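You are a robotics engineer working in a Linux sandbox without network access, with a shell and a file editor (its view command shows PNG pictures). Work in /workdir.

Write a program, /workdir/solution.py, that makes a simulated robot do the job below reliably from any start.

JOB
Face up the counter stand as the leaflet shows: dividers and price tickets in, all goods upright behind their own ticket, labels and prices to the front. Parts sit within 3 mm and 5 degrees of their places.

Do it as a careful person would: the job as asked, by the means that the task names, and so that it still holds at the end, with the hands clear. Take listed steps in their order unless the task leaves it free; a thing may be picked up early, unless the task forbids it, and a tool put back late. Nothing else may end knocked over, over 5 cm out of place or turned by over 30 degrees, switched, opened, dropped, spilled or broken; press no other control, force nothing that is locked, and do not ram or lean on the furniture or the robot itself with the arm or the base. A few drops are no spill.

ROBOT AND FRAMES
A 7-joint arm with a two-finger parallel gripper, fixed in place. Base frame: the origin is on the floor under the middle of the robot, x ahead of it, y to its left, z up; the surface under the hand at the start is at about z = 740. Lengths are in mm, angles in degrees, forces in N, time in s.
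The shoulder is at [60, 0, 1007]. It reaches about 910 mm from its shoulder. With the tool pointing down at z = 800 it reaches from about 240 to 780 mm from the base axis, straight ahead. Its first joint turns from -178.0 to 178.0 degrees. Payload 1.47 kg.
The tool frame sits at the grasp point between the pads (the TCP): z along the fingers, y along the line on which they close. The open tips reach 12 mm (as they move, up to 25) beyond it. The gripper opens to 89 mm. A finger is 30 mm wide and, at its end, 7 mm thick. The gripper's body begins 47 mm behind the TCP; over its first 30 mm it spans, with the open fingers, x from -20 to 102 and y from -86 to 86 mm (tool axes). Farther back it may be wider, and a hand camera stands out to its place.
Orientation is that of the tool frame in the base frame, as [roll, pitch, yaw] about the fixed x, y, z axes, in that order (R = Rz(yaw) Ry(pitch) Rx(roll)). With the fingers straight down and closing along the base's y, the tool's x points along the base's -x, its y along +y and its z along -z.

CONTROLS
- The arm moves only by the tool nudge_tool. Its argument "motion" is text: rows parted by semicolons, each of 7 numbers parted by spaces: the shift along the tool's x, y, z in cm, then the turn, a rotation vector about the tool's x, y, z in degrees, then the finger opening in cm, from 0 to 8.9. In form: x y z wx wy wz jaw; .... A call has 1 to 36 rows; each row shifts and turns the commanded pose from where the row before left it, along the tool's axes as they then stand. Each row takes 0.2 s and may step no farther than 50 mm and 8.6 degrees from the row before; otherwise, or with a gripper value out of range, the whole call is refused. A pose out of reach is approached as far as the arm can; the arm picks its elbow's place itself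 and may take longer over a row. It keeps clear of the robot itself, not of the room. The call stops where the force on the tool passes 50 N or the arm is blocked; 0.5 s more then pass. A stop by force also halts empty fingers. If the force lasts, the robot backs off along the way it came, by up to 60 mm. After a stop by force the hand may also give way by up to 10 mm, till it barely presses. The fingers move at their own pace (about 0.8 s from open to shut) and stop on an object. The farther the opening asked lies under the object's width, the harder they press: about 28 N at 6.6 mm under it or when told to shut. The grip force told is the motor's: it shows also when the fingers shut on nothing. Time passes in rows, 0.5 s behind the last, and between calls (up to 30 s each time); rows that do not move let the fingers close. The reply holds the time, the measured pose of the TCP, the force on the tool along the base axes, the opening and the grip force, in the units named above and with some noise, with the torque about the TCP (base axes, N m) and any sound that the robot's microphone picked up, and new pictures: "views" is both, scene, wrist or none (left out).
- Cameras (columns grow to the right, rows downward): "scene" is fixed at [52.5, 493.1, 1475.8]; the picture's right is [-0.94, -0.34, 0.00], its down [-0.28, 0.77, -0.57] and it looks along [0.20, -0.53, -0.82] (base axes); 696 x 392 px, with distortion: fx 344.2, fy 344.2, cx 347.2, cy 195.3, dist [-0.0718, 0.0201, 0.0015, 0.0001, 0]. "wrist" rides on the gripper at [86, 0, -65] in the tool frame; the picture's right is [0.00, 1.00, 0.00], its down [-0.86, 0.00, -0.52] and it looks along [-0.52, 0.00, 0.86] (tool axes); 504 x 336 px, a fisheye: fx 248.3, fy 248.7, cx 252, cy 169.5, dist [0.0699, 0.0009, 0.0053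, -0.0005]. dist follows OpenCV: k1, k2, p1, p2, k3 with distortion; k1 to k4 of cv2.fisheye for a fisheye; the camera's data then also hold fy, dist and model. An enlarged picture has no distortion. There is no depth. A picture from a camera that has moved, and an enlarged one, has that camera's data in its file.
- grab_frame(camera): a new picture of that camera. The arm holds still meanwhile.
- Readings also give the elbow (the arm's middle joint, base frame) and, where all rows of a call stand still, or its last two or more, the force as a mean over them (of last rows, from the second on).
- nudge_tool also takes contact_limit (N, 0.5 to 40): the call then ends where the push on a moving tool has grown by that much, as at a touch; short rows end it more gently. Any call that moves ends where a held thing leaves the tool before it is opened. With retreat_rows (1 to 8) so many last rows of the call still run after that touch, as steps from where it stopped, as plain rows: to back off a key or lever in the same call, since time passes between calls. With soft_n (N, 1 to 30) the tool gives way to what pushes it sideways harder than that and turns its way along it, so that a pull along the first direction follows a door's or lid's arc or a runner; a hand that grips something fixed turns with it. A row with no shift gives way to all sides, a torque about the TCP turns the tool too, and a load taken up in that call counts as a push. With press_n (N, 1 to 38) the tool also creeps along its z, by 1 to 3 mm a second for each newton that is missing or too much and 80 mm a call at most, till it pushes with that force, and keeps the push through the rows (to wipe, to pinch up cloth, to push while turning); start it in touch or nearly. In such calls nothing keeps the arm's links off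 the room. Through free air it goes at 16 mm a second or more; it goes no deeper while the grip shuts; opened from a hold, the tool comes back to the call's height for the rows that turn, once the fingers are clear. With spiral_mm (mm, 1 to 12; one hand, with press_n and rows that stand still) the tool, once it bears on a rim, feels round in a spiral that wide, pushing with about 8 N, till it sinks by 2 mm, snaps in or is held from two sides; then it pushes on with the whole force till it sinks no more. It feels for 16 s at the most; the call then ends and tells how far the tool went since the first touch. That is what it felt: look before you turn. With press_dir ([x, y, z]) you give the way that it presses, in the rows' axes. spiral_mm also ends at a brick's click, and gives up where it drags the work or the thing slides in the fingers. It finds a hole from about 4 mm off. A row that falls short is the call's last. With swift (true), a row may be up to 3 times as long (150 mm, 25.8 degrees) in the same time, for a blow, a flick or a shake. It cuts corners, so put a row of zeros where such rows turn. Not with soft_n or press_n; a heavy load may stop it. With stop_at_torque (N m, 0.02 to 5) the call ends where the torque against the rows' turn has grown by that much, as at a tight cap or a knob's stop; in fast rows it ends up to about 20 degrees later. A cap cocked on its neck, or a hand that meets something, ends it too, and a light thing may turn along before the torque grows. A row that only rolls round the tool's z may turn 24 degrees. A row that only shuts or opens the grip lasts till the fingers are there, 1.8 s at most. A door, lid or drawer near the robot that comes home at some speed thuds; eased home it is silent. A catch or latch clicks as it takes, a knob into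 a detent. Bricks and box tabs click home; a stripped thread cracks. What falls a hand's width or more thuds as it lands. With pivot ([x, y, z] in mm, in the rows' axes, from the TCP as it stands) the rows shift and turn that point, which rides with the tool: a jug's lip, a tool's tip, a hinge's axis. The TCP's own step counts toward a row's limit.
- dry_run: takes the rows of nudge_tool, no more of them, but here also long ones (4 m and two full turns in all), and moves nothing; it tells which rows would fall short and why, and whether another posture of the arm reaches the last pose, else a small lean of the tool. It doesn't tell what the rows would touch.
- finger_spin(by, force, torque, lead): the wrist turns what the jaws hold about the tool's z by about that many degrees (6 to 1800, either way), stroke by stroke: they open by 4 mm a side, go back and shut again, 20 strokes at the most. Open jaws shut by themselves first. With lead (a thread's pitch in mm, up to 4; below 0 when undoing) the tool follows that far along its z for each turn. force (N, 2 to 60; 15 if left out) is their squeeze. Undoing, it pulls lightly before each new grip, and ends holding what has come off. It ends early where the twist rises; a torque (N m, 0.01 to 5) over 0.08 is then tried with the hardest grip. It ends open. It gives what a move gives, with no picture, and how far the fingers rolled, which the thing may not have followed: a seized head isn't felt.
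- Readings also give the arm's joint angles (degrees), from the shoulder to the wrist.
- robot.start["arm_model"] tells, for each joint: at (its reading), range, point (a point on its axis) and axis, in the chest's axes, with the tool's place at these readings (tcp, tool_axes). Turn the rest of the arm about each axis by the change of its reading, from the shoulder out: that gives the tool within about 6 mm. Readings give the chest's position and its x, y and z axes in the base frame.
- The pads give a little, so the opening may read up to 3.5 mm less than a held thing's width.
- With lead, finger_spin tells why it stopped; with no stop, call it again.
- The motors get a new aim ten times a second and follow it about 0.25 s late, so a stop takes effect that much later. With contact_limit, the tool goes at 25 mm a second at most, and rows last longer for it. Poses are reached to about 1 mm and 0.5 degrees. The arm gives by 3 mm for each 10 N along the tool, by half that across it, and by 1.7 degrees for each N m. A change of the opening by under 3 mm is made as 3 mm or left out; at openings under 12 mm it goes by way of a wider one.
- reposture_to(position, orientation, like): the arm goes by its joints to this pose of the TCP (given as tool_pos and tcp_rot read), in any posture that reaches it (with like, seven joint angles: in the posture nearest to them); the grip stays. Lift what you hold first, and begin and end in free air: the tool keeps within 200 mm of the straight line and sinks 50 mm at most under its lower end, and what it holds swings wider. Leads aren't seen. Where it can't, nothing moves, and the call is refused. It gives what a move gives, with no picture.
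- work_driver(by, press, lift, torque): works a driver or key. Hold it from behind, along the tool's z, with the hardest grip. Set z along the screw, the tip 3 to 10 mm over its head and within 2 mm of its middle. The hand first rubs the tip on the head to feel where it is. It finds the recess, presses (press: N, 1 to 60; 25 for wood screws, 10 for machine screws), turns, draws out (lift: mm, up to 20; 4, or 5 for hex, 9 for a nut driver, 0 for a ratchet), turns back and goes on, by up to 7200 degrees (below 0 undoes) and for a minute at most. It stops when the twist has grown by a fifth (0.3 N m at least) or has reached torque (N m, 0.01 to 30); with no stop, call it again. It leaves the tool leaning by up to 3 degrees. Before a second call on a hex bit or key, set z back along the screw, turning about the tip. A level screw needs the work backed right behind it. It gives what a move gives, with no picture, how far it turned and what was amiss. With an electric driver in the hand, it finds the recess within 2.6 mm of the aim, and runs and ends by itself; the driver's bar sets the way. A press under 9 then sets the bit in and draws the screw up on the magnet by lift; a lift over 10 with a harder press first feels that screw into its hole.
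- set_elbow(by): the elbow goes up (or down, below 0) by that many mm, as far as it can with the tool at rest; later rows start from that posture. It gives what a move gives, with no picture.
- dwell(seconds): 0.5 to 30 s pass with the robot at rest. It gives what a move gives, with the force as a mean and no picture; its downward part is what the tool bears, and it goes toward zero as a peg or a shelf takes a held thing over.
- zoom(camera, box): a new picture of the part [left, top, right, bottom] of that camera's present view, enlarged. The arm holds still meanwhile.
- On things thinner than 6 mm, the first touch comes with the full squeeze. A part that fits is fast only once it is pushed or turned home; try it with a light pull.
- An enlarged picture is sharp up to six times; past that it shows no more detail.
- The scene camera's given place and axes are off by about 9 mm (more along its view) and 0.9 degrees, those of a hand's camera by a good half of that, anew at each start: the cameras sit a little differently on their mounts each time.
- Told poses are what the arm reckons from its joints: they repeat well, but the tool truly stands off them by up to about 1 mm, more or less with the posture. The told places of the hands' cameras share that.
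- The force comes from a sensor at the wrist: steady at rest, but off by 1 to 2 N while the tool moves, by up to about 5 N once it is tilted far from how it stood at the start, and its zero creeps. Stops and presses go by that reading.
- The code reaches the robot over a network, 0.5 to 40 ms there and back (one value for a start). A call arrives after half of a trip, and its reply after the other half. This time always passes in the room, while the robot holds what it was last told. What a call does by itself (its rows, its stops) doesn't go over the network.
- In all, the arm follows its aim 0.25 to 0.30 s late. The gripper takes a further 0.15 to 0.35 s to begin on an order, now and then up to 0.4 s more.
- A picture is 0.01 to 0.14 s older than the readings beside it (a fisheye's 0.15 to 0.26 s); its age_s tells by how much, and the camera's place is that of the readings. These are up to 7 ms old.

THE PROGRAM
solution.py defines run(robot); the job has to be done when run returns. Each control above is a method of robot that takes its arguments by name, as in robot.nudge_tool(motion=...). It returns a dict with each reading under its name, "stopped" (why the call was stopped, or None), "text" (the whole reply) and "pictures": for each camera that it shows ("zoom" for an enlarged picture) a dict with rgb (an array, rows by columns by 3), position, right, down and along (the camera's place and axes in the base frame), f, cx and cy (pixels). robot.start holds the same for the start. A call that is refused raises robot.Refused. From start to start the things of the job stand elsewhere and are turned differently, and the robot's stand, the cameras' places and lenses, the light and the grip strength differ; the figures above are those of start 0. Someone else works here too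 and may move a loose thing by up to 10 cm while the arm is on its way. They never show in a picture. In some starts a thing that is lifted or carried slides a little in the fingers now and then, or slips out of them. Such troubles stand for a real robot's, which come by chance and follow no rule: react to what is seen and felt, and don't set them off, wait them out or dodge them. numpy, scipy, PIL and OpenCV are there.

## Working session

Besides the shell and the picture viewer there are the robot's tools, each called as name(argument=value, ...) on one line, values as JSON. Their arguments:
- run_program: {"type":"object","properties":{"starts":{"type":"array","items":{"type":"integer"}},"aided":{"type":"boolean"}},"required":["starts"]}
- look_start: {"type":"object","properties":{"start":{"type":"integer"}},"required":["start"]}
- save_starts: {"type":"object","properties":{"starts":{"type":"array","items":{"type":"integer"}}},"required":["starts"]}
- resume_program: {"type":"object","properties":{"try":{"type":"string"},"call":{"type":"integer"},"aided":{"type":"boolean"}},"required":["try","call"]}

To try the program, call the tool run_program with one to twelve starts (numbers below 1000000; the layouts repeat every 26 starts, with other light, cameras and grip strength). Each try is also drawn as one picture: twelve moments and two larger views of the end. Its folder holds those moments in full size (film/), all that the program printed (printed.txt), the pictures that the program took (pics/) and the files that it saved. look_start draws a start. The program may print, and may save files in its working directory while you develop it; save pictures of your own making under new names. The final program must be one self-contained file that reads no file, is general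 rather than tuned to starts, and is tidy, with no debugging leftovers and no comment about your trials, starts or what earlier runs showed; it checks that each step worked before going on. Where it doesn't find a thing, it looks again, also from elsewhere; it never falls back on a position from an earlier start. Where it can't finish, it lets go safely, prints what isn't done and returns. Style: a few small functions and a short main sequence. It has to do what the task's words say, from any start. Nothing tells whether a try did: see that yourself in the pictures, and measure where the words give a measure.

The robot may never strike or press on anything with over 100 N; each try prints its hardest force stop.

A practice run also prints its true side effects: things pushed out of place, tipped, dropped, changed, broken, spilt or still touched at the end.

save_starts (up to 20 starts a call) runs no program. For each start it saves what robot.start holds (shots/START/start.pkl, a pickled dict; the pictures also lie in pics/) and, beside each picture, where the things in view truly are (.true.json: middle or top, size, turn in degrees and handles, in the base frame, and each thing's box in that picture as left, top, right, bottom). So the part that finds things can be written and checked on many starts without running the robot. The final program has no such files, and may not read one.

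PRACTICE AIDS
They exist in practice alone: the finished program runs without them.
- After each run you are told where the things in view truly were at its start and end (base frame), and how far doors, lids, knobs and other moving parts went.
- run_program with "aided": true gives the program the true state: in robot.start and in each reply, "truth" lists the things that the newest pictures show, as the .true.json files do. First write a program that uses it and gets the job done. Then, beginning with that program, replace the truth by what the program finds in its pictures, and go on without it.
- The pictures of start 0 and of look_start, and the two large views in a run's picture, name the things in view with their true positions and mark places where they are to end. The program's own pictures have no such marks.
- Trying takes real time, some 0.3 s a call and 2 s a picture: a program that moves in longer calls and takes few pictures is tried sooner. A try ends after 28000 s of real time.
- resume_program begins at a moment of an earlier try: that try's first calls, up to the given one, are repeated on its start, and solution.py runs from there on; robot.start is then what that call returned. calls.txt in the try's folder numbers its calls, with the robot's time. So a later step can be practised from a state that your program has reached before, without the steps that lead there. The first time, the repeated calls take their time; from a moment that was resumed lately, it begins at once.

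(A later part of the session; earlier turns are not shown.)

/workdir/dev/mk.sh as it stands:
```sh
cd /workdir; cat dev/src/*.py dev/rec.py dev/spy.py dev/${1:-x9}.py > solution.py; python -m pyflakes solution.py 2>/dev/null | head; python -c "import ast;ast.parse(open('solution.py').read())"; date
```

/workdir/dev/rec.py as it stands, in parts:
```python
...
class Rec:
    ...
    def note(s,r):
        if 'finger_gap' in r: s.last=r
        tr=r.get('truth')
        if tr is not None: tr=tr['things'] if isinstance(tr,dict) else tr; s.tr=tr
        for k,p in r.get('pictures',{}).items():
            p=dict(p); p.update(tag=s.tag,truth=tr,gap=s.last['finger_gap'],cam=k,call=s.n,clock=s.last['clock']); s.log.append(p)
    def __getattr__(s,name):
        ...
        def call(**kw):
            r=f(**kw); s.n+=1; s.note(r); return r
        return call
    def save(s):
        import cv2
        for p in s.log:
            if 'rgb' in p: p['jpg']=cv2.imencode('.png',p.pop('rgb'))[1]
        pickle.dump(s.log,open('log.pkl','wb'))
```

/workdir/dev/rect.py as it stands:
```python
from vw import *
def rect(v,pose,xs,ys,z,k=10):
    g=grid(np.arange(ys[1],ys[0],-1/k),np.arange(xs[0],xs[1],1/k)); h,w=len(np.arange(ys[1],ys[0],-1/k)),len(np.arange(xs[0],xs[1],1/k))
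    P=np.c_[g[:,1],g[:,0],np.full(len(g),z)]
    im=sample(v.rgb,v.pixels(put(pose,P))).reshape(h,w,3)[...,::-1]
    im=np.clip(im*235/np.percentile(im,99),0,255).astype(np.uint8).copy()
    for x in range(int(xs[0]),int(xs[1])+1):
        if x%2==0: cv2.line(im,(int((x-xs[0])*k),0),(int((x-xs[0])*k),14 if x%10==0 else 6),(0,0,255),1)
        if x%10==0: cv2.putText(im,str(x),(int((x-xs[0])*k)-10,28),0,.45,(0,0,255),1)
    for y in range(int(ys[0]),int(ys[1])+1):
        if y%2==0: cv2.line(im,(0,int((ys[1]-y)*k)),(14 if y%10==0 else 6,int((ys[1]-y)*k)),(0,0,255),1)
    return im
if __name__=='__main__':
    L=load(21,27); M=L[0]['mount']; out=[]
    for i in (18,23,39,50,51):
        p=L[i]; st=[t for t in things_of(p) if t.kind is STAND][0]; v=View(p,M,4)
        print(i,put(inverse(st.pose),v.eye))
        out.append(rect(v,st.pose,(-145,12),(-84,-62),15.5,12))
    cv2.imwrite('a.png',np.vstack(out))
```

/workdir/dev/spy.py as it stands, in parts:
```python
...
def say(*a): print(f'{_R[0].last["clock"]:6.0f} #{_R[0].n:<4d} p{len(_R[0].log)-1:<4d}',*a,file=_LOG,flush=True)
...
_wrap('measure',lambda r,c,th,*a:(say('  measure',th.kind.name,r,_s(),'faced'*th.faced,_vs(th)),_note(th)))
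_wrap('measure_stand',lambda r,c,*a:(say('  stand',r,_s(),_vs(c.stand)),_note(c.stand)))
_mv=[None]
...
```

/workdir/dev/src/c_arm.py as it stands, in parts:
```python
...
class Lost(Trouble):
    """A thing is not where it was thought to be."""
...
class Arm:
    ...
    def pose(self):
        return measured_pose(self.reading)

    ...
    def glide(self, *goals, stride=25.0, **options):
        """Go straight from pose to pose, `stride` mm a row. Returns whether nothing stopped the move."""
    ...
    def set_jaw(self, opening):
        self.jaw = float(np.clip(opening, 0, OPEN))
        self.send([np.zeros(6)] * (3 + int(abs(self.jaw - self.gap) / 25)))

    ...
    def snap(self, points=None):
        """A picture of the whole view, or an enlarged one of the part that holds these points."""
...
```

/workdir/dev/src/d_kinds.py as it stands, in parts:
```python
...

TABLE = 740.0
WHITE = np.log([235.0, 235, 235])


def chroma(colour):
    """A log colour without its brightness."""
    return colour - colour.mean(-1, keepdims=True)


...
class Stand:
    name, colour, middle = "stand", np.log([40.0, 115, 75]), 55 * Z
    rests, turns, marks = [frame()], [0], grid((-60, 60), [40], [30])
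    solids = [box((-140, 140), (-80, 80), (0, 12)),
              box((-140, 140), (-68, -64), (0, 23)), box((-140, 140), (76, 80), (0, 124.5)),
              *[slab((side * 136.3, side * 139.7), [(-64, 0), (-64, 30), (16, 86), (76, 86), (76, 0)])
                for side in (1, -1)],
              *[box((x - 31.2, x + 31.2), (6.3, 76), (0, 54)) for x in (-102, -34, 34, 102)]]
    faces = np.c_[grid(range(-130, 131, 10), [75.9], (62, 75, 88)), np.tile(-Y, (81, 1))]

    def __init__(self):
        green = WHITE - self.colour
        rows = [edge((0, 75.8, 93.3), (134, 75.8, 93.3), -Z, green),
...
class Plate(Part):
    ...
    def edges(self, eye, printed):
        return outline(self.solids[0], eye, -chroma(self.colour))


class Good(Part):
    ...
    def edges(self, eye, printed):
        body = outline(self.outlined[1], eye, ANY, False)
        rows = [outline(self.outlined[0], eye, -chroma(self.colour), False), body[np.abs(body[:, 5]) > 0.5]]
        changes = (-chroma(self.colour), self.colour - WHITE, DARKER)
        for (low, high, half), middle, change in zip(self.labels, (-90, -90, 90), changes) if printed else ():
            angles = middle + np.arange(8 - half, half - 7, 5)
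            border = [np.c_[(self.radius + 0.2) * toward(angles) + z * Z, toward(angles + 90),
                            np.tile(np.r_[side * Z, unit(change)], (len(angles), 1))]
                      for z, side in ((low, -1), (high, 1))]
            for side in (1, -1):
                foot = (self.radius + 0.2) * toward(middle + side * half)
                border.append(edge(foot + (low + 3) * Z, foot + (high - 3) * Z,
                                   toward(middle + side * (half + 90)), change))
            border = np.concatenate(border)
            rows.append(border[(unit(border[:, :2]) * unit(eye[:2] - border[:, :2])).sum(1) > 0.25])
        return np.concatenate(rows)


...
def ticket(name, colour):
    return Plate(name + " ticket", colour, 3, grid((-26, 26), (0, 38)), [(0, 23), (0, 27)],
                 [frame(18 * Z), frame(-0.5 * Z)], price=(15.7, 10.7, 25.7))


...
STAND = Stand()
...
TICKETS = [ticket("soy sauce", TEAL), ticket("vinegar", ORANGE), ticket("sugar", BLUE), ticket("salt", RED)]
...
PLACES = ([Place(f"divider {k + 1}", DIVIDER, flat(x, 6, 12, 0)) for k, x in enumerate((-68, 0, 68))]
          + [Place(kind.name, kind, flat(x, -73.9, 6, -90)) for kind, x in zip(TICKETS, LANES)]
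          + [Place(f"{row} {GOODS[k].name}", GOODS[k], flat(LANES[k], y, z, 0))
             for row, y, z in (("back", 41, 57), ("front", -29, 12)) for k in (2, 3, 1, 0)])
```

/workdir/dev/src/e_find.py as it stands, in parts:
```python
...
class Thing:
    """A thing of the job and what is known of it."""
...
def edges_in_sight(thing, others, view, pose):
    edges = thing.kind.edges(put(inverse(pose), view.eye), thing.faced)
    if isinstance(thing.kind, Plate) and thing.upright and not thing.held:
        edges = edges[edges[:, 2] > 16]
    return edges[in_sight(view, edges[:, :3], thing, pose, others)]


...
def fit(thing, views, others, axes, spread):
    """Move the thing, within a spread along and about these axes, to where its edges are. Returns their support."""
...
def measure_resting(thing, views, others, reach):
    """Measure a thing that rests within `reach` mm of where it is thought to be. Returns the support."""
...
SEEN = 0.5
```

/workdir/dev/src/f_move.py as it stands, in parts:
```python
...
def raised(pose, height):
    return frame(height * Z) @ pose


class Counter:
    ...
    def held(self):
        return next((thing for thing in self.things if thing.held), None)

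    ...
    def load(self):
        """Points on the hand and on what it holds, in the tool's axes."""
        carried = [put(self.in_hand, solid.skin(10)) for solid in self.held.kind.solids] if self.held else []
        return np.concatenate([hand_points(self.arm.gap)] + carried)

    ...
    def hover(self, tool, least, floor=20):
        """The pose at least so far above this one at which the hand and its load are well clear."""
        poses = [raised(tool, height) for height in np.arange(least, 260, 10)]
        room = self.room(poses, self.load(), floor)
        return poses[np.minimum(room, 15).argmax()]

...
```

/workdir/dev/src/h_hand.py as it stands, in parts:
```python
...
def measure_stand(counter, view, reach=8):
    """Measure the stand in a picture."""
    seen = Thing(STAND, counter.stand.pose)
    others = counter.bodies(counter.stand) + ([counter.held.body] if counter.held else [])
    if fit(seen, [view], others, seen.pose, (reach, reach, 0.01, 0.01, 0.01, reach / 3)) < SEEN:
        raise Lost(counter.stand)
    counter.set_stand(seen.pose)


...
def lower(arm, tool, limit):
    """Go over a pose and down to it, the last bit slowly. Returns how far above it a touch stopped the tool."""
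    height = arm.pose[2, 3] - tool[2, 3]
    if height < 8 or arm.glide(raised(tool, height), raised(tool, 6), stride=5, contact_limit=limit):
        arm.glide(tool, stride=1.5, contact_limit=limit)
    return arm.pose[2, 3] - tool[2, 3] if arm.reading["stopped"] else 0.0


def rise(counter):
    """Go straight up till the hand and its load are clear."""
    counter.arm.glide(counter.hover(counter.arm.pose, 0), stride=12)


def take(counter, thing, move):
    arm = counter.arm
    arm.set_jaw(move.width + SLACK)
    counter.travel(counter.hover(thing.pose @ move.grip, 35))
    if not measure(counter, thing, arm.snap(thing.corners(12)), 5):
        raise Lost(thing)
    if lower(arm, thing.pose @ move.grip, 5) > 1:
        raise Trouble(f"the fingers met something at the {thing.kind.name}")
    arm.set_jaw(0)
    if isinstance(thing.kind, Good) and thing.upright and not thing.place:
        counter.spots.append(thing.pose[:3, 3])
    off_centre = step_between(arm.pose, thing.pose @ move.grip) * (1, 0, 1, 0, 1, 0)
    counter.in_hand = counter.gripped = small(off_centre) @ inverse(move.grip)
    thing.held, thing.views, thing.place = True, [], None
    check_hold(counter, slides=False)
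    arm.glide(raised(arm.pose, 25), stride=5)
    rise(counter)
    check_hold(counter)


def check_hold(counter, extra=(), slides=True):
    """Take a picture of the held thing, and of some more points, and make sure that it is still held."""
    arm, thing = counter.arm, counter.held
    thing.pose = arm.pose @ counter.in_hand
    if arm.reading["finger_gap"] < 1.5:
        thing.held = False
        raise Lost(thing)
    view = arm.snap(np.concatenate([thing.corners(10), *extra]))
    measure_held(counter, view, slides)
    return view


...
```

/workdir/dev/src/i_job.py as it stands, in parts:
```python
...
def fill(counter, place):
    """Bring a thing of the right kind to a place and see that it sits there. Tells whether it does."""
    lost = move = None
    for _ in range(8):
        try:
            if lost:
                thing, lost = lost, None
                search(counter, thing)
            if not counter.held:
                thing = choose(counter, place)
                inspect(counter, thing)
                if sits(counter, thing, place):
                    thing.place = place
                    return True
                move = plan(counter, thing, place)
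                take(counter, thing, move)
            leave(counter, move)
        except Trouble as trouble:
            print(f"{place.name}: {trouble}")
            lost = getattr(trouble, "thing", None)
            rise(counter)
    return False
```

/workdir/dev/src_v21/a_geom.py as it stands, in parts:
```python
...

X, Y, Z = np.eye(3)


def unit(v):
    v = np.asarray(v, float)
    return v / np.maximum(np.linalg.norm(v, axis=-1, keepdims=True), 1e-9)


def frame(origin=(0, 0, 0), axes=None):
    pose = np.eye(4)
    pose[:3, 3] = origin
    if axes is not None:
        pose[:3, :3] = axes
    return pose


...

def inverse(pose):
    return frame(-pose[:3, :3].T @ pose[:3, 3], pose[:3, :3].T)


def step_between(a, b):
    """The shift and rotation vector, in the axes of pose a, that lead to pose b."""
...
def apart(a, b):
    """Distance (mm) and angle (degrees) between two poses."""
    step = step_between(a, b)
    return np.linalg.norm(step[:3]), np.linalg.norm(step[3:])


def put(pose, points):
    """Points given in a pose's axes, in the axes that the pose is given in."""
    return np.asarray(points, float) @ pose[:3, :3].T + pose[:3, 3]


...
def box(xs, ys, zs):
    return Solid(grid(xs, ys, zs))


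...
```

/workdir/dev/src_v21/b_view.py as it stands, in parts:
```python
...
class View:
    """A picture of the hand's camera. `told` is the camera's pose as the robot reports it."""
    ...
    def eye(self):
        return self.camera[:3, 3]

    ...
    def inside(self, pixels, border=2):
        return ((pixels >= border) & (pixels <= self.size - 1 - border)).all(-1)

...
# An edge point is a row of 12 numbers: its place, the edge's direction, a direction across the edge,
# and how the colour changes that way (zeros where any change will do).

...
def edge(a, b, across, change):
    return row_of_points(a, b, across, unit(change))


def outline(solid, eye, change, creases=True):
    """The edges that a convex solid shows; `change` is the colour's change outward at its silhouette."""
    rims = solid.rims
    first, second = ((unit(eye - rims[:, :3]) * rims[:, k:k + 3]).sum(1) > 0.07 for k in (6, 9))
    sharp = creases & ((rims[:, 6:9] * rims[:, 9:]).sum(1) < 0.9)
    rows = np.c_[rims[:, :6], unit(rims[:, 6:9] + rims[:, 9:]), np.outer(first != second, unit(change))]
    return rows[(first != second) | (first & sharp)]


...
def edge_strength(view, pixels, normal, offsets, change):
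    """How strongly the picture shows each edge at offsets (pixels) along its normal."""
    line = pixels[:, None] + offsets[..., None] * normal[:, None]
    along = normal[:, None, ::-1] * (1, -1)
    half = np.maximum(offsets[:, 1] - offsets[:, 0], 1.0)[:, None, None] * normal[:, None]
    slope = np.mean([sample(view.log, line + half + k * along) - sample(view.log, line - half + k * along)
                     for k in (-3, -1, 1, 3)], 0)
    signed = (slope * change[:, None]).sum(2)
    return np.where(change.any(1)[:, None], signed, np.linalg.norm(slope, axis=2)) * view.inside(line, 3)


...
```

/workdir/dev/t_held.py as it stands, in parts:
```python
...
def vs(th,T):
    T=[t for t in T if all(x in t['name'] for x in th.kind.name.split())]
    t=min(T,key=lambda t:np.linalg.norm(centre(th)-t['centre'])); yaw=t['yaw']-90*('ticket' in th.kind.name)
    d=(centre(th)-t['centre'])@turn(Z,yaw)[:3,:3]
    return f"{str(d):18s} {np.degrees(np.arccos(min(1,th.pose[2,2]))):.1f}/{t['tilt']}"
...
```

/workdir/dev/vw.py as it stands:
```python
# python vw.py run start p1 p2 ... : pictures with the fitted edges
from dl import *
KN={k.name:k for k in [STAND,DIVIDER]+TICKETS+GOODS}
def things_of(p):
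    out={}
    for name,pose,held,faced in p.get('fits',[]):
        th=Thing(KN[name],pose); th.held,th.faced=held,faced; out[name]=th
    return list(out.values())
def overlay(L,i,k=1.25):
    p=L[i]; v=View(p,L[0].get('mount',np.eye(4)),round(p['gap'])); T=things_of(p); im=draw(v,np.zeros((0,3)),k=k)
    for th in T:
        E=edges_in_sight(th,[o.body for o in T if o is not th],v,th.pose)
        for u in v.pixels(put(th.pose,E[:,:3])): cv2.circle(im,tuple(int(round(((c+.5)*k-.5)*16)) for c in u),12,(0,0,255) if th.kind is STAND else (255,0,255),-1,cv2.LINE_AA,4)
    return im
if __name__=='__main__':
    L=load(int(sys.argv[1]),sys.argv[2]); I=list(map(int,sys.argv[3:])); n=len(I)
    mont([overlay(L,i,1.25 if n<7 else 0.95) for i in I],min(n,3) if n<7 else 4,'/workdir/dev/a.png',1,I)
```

View /workdir/dev/a.png

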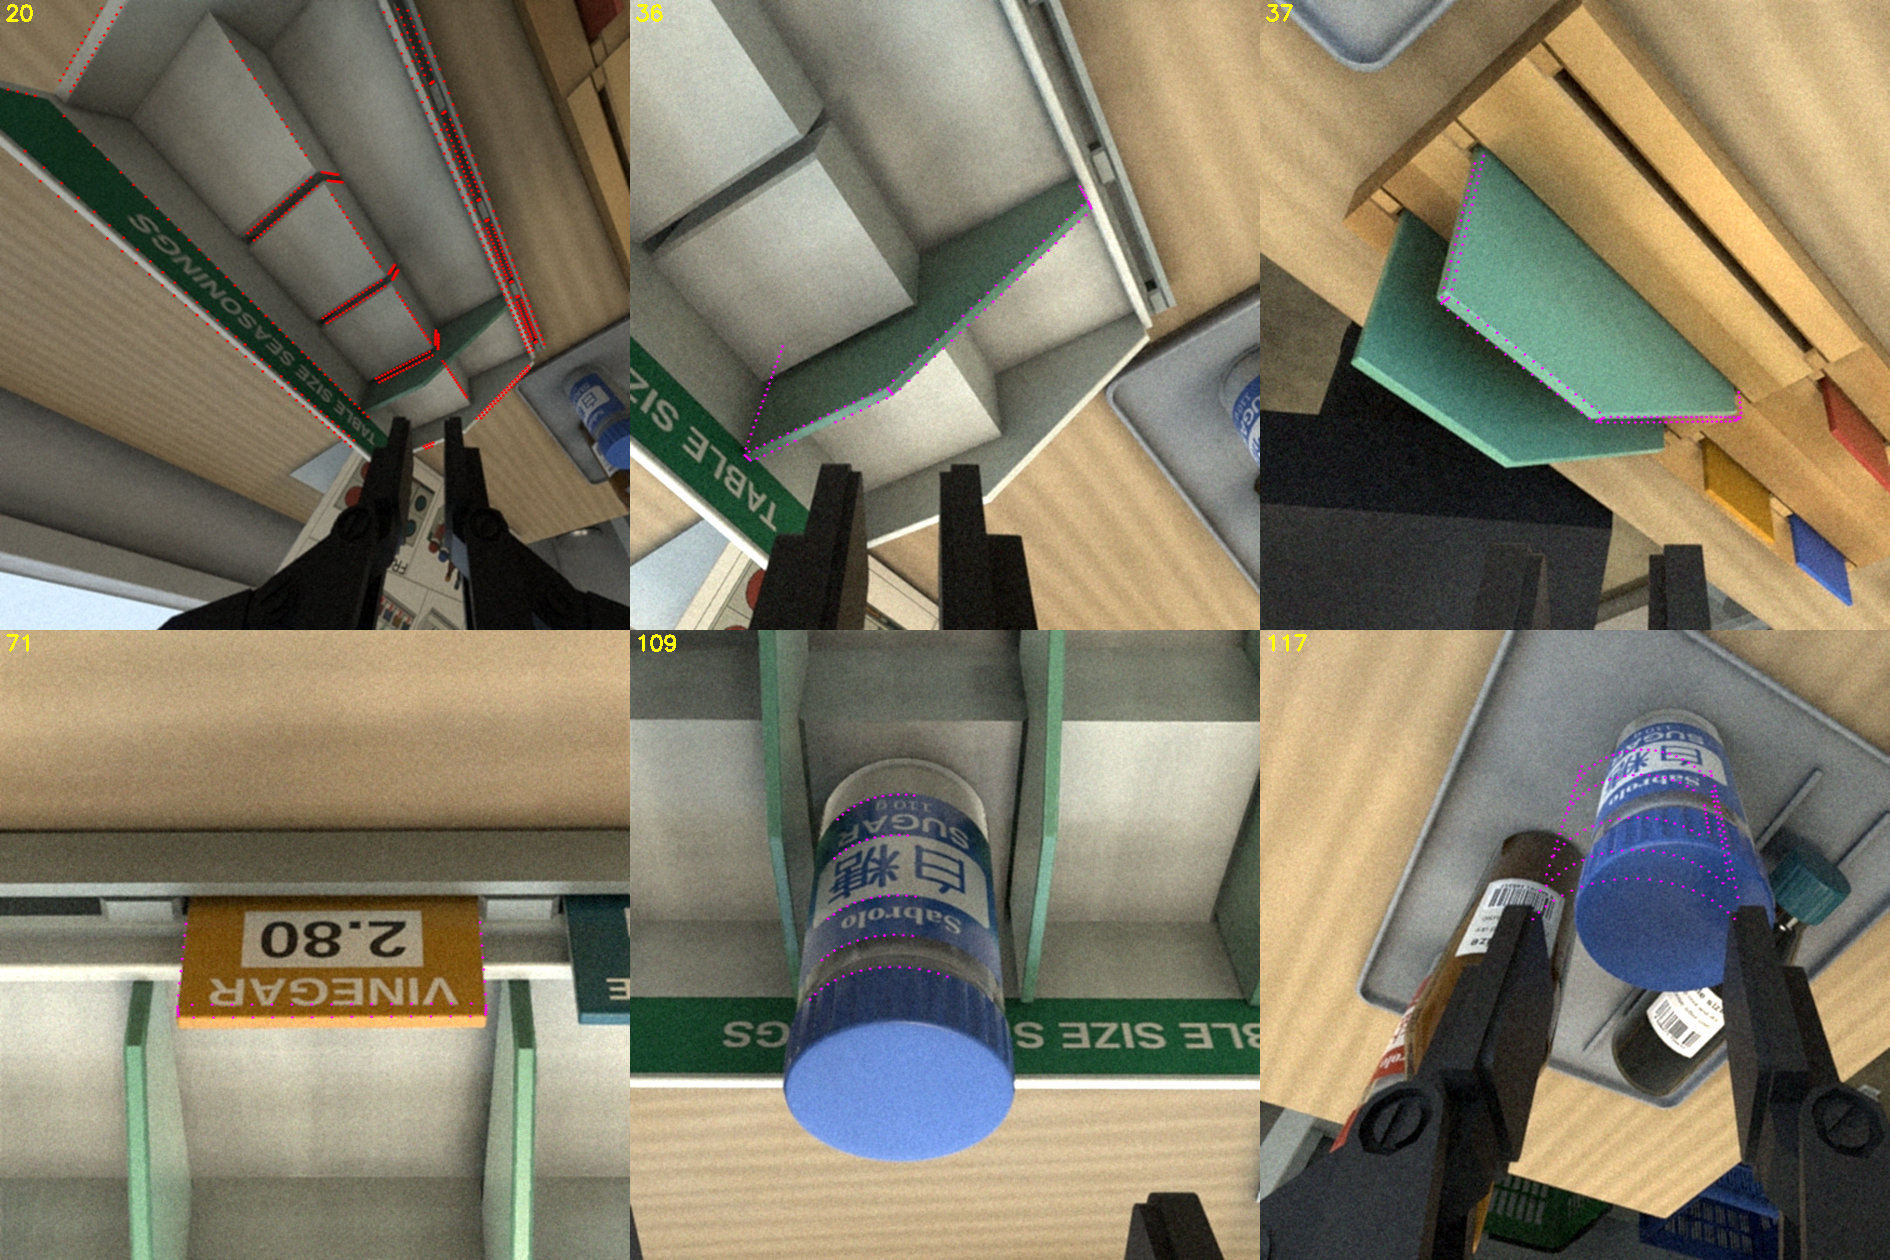

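```bash
cd /workdir/dev; python - <<'E'
def sub(p,a,b):
    s=open(p).read(); assert a in s,(p,a); open(p,'w').write(s.replace(a,b))
sub('src/a_geom.py','''def inverse(pose):
    return frame(-pose[:3, :3].T @ pose[:3, 3], pose[:3, :3].T)


''','')
sub('src/a_geom.py','X, Y, Z = np.eye(3)\n','X, Y, Z = np.eye(3)\ninverse = np.linalg.inv\n')
sub('src/b_view.py','''# and how the colour changes that way (zeros where any change will do).''','''# and how the colour changes that way. The shorter that last vector, the more any other change will do too.''')
sub('src/b_view.py','''    signed = (slope * change[:, None]).sum(2)
    return np.where(change.any(1)[:, None], signed, np.linalg.norm(slope, axis=2)) * view.inside(line, 3)''','''    other = np.linalg.norm(slope, axis=2) * (1 - np.linalg.norm(change, axis=1, keepdims=True))
    return np.maximum((slope * unit(change)[:, None]).sum(2), other) * view.inside(line, 3)''')
sub('src/b_view.py','np.outer(first != second, unit(change))','np.outer(first != second, change)')
sub('src/d_kinds.py','''        return outline(self.solids[0], eye, -chroma(self.colour))
''','''        rows = [outline(self.solids[0], eye, -0.7 * unit(chroma(self.colour)))]
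        if printed and unit(eye - self.middle)[0] > 0.2:
            half, low, high = self.price
            corners = np.array([(self.width / 2, y, z) for y, z in ((-half, low), (-half, high), (half, high), (half, low))])
            rows += [edge(a, b, np.cross(b - a, -X), self.colour - WHITE) for a, b in zip(corners, np.roll(corners, 1, 0))]
        return np.concatenate(rows)
''')
sub('src/d_kinds.py','outline(self.outlined[0], eye, -chroma(self.colour), False)','outline(self.outlined[0], eye, -unit(chroma(self.colour)), False)')
sub('src/d_kinds.py','solids = [box((-140, 140), (-80, 80), (0, 12)),\n','solids = [box((-140, 140), (-80, 80), (0, 12)), box((-140, 140), (-80, -77.5), (0, 15.2)),\n')
sub('src/e_find.py','''    if isinstance(thing.kind, Plate) and thing.upright and not thing.held:
        edges = edges[edges[:, 2] > 16]
''','''    if isinstance(thing.kind, Plate) and thing.upright:
        edges = edges[put(pose, edges[:, :3])[:, 2] > TABLE + RACK]
''')
sub('src/d_kinds.py','TABLE = 740.0\n','TABLE = 740.0\nRACK = 21  # The racks hide the plates up to this height.\n')
sub('src/h_hand.py','''    if fit(seen, [view], others, seen.pose, (reach, reach, 0.01, 0.01, 0.01, reach / 3)) < SEEN:''','''    if fit(seen, [view], others, seen.pose, (reach, reach, 0.01, 0.01, 0.01, reach / 3)) < SEEN - 0.1:''')
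sub('src/h_hand.py','''def check_hold(counter, extra=(), slides=True):
    """Take a picture of the held thing, and of some more points, and make sure that it is still held."""
    arm, thing = counter.arm, counter.held
    thing.pose = arm.pose @ counter.in_hand
    if arm.reading["finger_gap"] < 1.5:
        thing.held = False
        raise Lost(thing)
    view = arm.snap(np.concatenate([thing.corners(10), *extra]))
''','''def feel_hold(counter):
    """Make sure that the fingers do not shut on nothing."""
    arm, thing = counter.arm, counter.held
    if arm.reading["stopped"]:
        arm.set_jaw(0)
    thing.pose = arm.pose @ counter.in_hand
    if arm.reading["finger_gap"] < 1.5:
        thing.held = False
        raise Lost(thing)


def check_hold(counter, extra=(), slides=True):
    """Measure the held thing in a picture that also shows some more points, and return the picture."""
    feel_hold(counter)
    view = counter.arm.snap(np.concatenate([counter.held.corners(10), *extra]))
''')
sub('src/h_hand.py','''    arm.glide(raised(arm.pose, 25), stride=5)
    rise(counter)
    check_hold(counter)
''','''    if arm.glide(raised(arm.pose, 25), stride=5):
        rise(counter)
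    check_hold(counter)
''')
sub('src/i_job.py','''    lost = move = None
    for _ in range(8):
        try:
            if lost:
''','''    lost = move = None
    for _ in range(10):
        try:
            if counter.held:
                feel_hold(counter)
            rise(counter)
            if lost:
''')
sub('src/i_job.py','''            lost = getattr(trouble, "thing", None)
            rise(counter)
''','''            lost = getattr(trouble, "thing", None)
''')
sub('src/h_hand.py','''    counter.arm.glide(counter.hover(counter.arm.pose, 0), stride=12)''','''    clear = counter.hover(counter.arm.pose, 0)
    if apart(clear, counter.arm.pose)[0] > 1:
        counter.arm.glide(clear, stride=12)''')
sub('rec.py','r=f(**kw); s.n+=1; s.note(r); return r','''r=f(**kw); s.n+=1; s.note(r)
            if r.get('stopped') and 'changed by as much' not in r['stopped']: say('STOP',name,r['stopped'][:150])
            for l in r['text'].split('\\n'):
                if 'sound' in l.lower() or 'heard' in l.lower(): say('SOUND',l[:150])
            return r''')
sub('spy.py',"say('  stand',r,","say('  stand',")
E
python - <<'E'
import sys; sys.path.insert(0,'/workdir/dev')
from t_held import *
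L=load(22,27); M=L[0]['mount']
st=[t for t in things_of(L[70]) if t.kind is STAND][0]
for i,k in ((61,0),(71,1),(78,1),(85,1)):
    v=View(L[i],M,round(L[i]['gap'])); th=Thing(TICKETS[k],st.pose@PLACES[3+k].pose); th.place=PLACES[3+k]; th.faced=True
    print(i,measure_resting(th,[v],[st.body],8),vs(th,L[i]['truth']))
for i in (14,37,38,46,54,94):
    v=View(L[i],M,round(L[i]['gap'])); th=things_of(L[i])[0]; th.pose=frame((1,-1.5,0))@th.pose
    print(i,measure_resting(th,[v],[],8),vs(th,L[i]['truth']))
E
```

```text
61 0.7970772880395491 [-0.1  0.6 -3.3]   1.6/0
71 0.7793729604610723 [ 0.8  0.6 -3.4]   1.3/0
78 0.7943673059975472 [ 0.4  0.1 -3.4]   0.2/0
85 0.7944736056867041 [ 0.3  0.2 -3.8]   0.3/0
14 0.7278669676603985 [ 0.2 -0.7  0. ]   0.0/0
37 0.6760704446501973 [-0.3 -0.9 -0. ]   0.0/0
38 0.9286811852566507 [-1.3 -1.1  0.1]   0.0/0
46 0.75540792786585 [ 1.5 -1.6 -0. ]   0.0/0
54 0.6702583752875823 [ 1.1  0.9 -0. ]   0.0/0
94 0.6637821611827615 [4.  1.8 0. ]      0.0/0
```

```bash
cd /workdir/dev; python - <<'E'
from rect import *
L=load(22,27); M=L[0]['mount']
st=[t for t in things_of(L[70]) if t.kind is STAND][0]
out=[]
F=frame((1.5,0,0),np.c_[Y,Z,X])
for i,k in ((61,0),(71,1)):
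    v=View(L[i],M,round(L[i]['gap'])); out.append(rect(v,st.pose@PLACES[3+k].pose@F,(-30,30),(-2,46),0,14)); print(put(inverse(st.pose@PLACES[3+k].pose),v.eye))
o2=[]
for i in (62,94):
    v=View(L[i],M,round(L[i]['gap'])); th=things_of(L[i])[0]; o2.append(rect(v,th.pose@F,(-30,30),(-2,46),0,14)); print(put(inverse(th.pose),v.eye))
cv2.imwrite('a.png',np.vstack([np.hstack(out),np.hstack(o2)]))
E
```

```text
[185.37  -5.76 223.18]
[185.29  -6.57 224.25]
[112.06  77.08 259.69]
[112.03  75.93 260.  ]
```

View /workdir/dev/a.png

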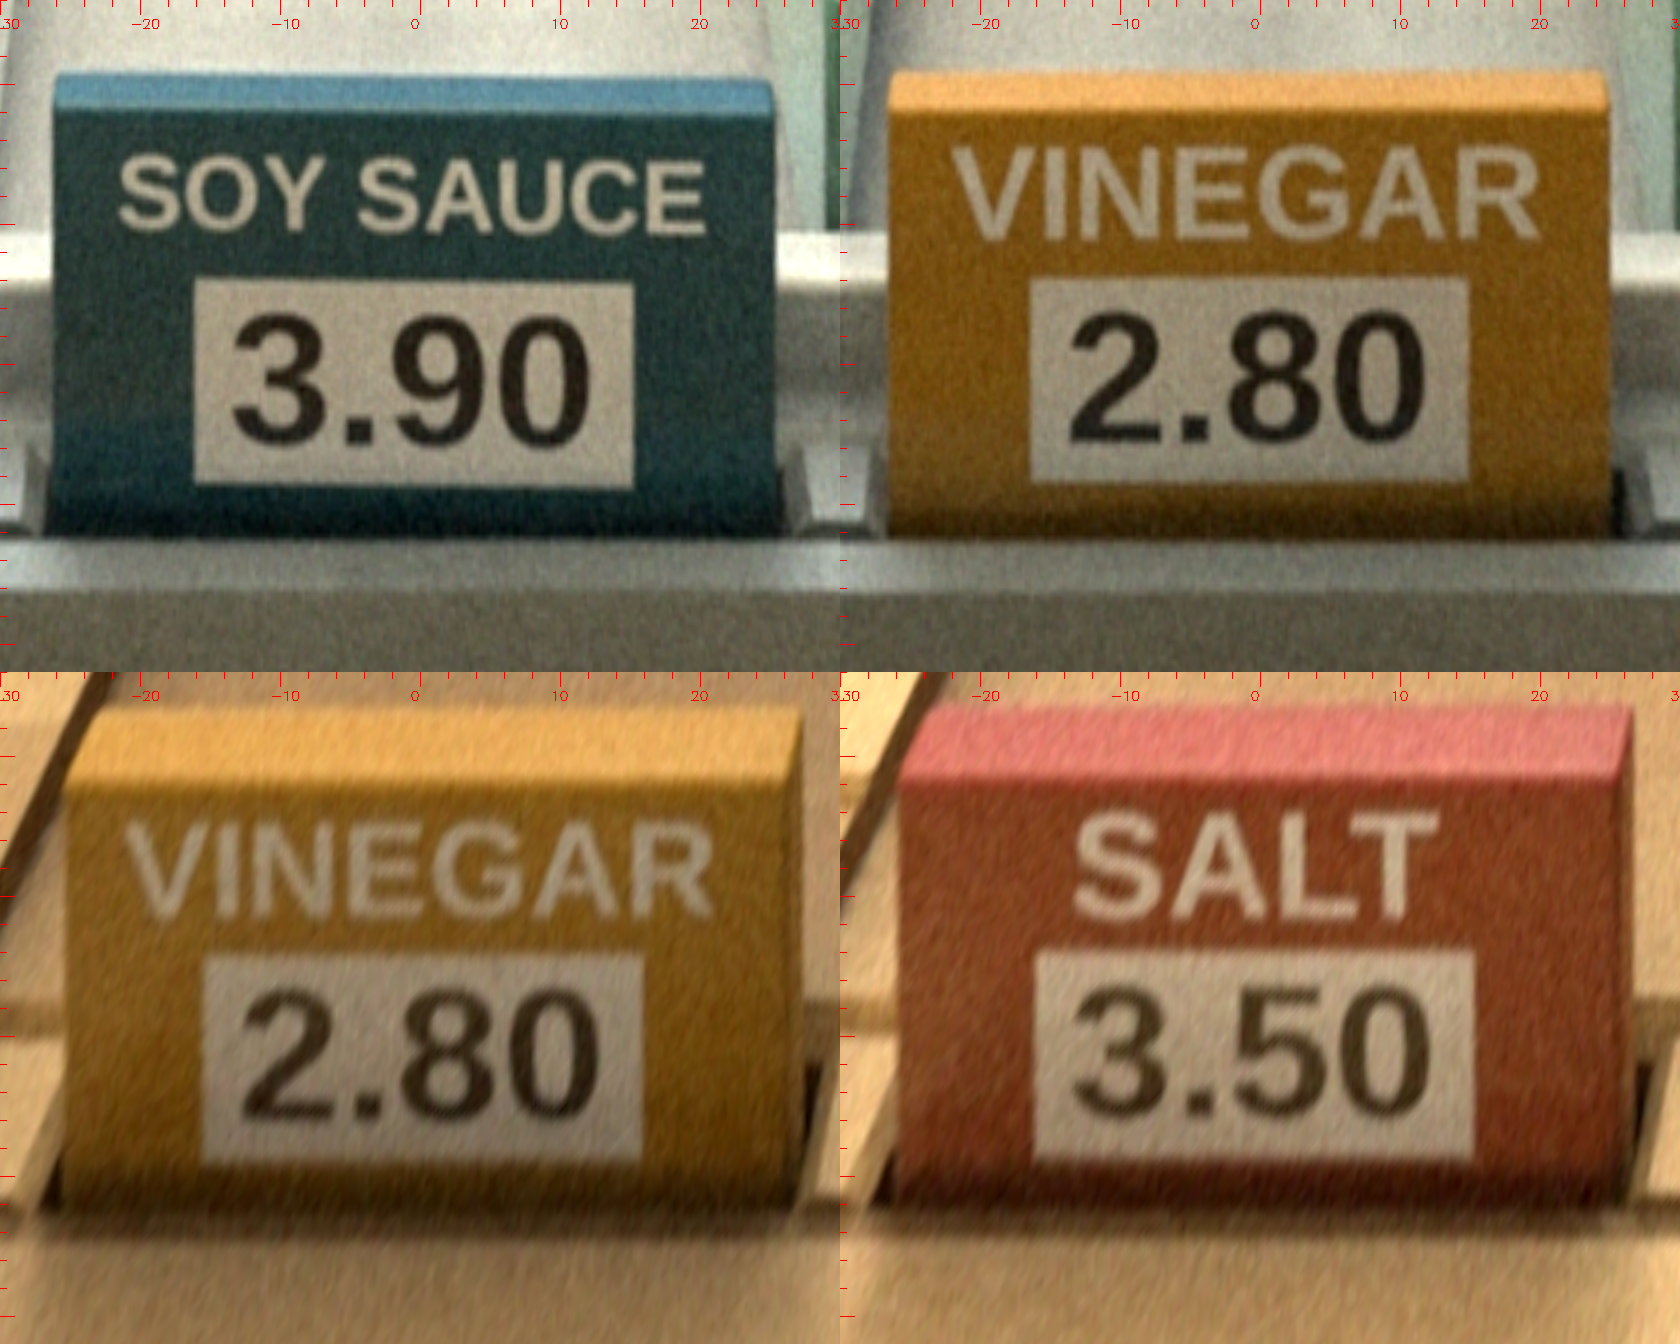

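```bash
cd /workdir/dev; sed -i 's/np.cross(b - a, -X)/np.cross(b - a, X)/; s/price=(15.7, 10.7, 25.7)/price=(15.7, 11.3, 26)/' src/d_kinds.py; python - <<'E'
import sys; sys.path.insert(0,'/workdir/dev')
from t_held import *
L=load(22,27); M=L[0]['mount']
st=[t for t in things_of(L[70]) if t.kind is STAND][0]
for i,k in ((61,0),(71,1),(78,1),(85,1)):
    v=View(L[i],M,round(L[i]['gap'])); th=Thing(TICKETS[k],st.pose@PLACES[3+k].pose); th.place=PLACES[3+k]; th.faced=True
    print(i,measure_resting(th,[v],[st.body],8),vs(th,L[i]['truth']))
for i in (54,62,86,94):
    v=View(L[i],M,round(L[i]['gap'])); th=things_of(L[i])[0]; th.pose=frame((1,-1.5,0))@th.pose
    print(i,measure_resting(th,[v],[],8),vs(th,L[i]['truth']))
E
cd ..; sh dev/mk.sh
```

```text
61 1.0 [-0.2  0.6 -0.5]   1.5/0
71 0.9999999999999998 [ 0.5  0.6 -0.3]   1.9/0
78 0.9999999999999998 [-0.   0.1 -0.6]   1.7/0
85 1.0 [-0.   0.2 -0.8]   2.1/0
54 0.86515970035701 [ 1.   0.9 -0. ]   0.0/0
62 0.9817239558334162 [ 0.6  0.7 -0. ]   0.0/0
86 0.9431882131119871 [ 0.7  0.4 -0.1]   0.0/0
94 0.9999999999999999 [ 1.   1.2 -0. ]   0.0/0
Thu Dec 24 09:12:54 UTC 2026
```

run_program(starts=[27,30], aided=true)

```text
start 27: the program ran to its end; ended at 1012 s after 619 calls; force stops 0; side effects: none; picture: runs/023_start27/film.png
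truly, at the start (base frame, mm): counter stand middle [340.0, 484.0, 802.0], turned -53.0 degrees; lane divider middle [123.0, 368.0, 787.0], turned 47.0 degrees; lane divider middle [148.0, 394.0, 787.0], turned 47.0 degrees; lane divider middle [173.0, 420.0, 787.0], turned 47.0 degrees; soy sauce price ticket middle [308.0, 284.0, 764.0], turned -43.0 degrees; small soy sauce bottle middle [14.0, 580.0, 767.0], turned 45.0 degrees; small soy sauce bottle middle [527.0, 209.0, 819.0], turned 125.0 degrees; vinegar price ticket middle [213.0, 291.0, 764.0], turned -43.0 degrees; small vinegar bottle middle [81.0, 654.0, 819.0], turned -120.0 degrees; small vinegar bottle middle [453.0, 141.0, 767.0], turned -135.0 degrees; sugar price ticket middle [267.0, 240.0, 764.0], turned -43.0 degrees; small sugar jar middle [126.0, 590.0, 795.0], turned 91.0 degrees; small sugar jar middle [467.0, 268.0, 795.0], turned 175.0 degrees; salt price ticket middle [254.0, 335.0, 764.0], turned -43.0 degrees; small salt jar middle [22.0, 713.0, 795.0], turned 85.0 degrees; small salt jar middle [586.0, 149.0, 795.0], turned -100.0 degrees
truly, at the end (base frame, mm): counter stand middle [340.0, 484.0, 802.0], turned -53.0 degrees; lane divider middle [386.0, 432.0, 794.0], turned -53.0 degrees; lane divider middle [345.0, 487.0, 794.0], turned -53.0 degrees; lane divider middle [304.0, 541.0, 794.0], turned -53.0 degrees; soy sauce price ticket middle [221.0, 522.0, 765.0], turned -54.0 degrees; small soy sauce bottle middle [14.0, 580.0, 767.0], turned 45.0 degrees; small soy sauce bottle middle [527.0, 209.0, 819.0], turned 125.0 degrees; vinegar price ticket middle [261.0, 468.0, 765.0], turned -54.0 degrees; small vinegar bottle middle [353.0, 535.0, 872.0], turned -54.0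 degrees; small vinegar bottle middle [453.0, 141.0, 767.0], turned -135.0 degrees; sugar price ticket middle [301.0, 413.0, 765.0], turned -53.0 degrees; small sugar jar middle [126.0, 590.0, 795.0], turned 91.0 degrees; small sugar jar middle [393.0, 481.0, 848.0], turned -53.0 degrees; salt price ticket middle [342.0, 358.0, 765.0], turned -53.0 degrees; small salt jar middle [22.0, 713.0, 795.0], turned 85.0 degrees; small salt jar middle [434.0, 427.0, 848.0], turned -53.0 degrees
divider 2: the divider is not where it was
divider 2: the divider met something on its way in

start 30: the program ran to its end; ended at 963 s after 650 calls; force stops 0; side effects: none; picture: runs/023_start30/film.png
truly, at the start (base frame, mm): counter stand middle [531.0, 214.0, 802.0], turned -91.0 degrees; lane divider middle [288.0, 320.0, 787.0], turned 1.0 degrees; lane divider middle [324.0, 321.0, 787.0], turned 1.0 degrees; lane divider middle [360.0, 322.0, 787.0], turned 1.0 degrees; soy sauce price ticket middle [358.0, 130.0, 764.0], turned -89.0 degrees; small soy sauce bottle middle [370.0, 550.0, 767.0], turned 0.0 degrees; small soy sauce bottle middle [470.0, -75.0, 819.0], turned 80.0 degrees; vinegar price ticket middle [297.0, 202.0, 764.0], turned -89.0 degrees; small vinegar bottle middle [470.0, 555.0, 819.0], turned -165.0 degrees; small vinegar bottle middle [370.0, -70.0, 767.0], turned -180.0 degrees; sugar price ticket middle [299.0, 128.0, 764.0], turned -89.0 degrees; small sugar jar middle [470.0, 471.0, 795.0], turned -30.0 degrees; small sugar jar middle [470.0, 9.0, 795.0], turned 130.0 degrees; salt price ticket middle [357.0, 204.0, 764.0], turned -89.0 degrees; small salt jar middle [470.0, 639.0, 795.0], turned 40.0 degrees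; small salt jar middle [469.0, -177.0, 795.0], turned -166.0 degrees
truly, at the end (base frame, mm): counter stand middle [531.0, 214.0, 802.0], turned -91.0 degrees; lane divider middle [535.0, 146.0, 794.0], turned -91.0 degrees; lane divider middle [537.0, 214.0, 794.0], turned -91.0 degrees; lane divider middle [537.0, 281.0, 794.0], turned -91.0 degrees; soy sauce price ticket middle [458.0, 316.0, 765.0], turned -90.0 degrees; small soy sauce bottle middle [370.0, 550.0, 767.0], turned 0.0 degrees; small soy sauce bottle middle [470.0, -75.0, 819.0], turned 80.0 degrees; vinegar price ticket middle [457.0, 249.0, 765.0], turned -91.0 degrees; small vinegar bottle middle [573.0, 249.0, 872.0], turned -92.0 degrees; small vinegar bottle middle [370.0, -70.0, 767.0], turned -180.0 degrees; sugar price ticket middle [457.0, 181.0, 765.0], turned -91.0 degrees; small sugar jar middle [470.0, 471.0, 795.0], turned -30.0 degrees; small sugar jar middle [571.0, 179.0, 848.0], turned -90.0 degrees; salt price ticket middle [455.0, 114.0, 765.0], turned -91.0 degrees; small salt jar middle [470.0, 639.0, 795.0], turned 40.0 degrees; small salt jar middle [569.0, 109.0, 848.0], turned -94.0 degrees
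divider 2: the divider met something on its way in
divider 3: the divider is not where it was
```

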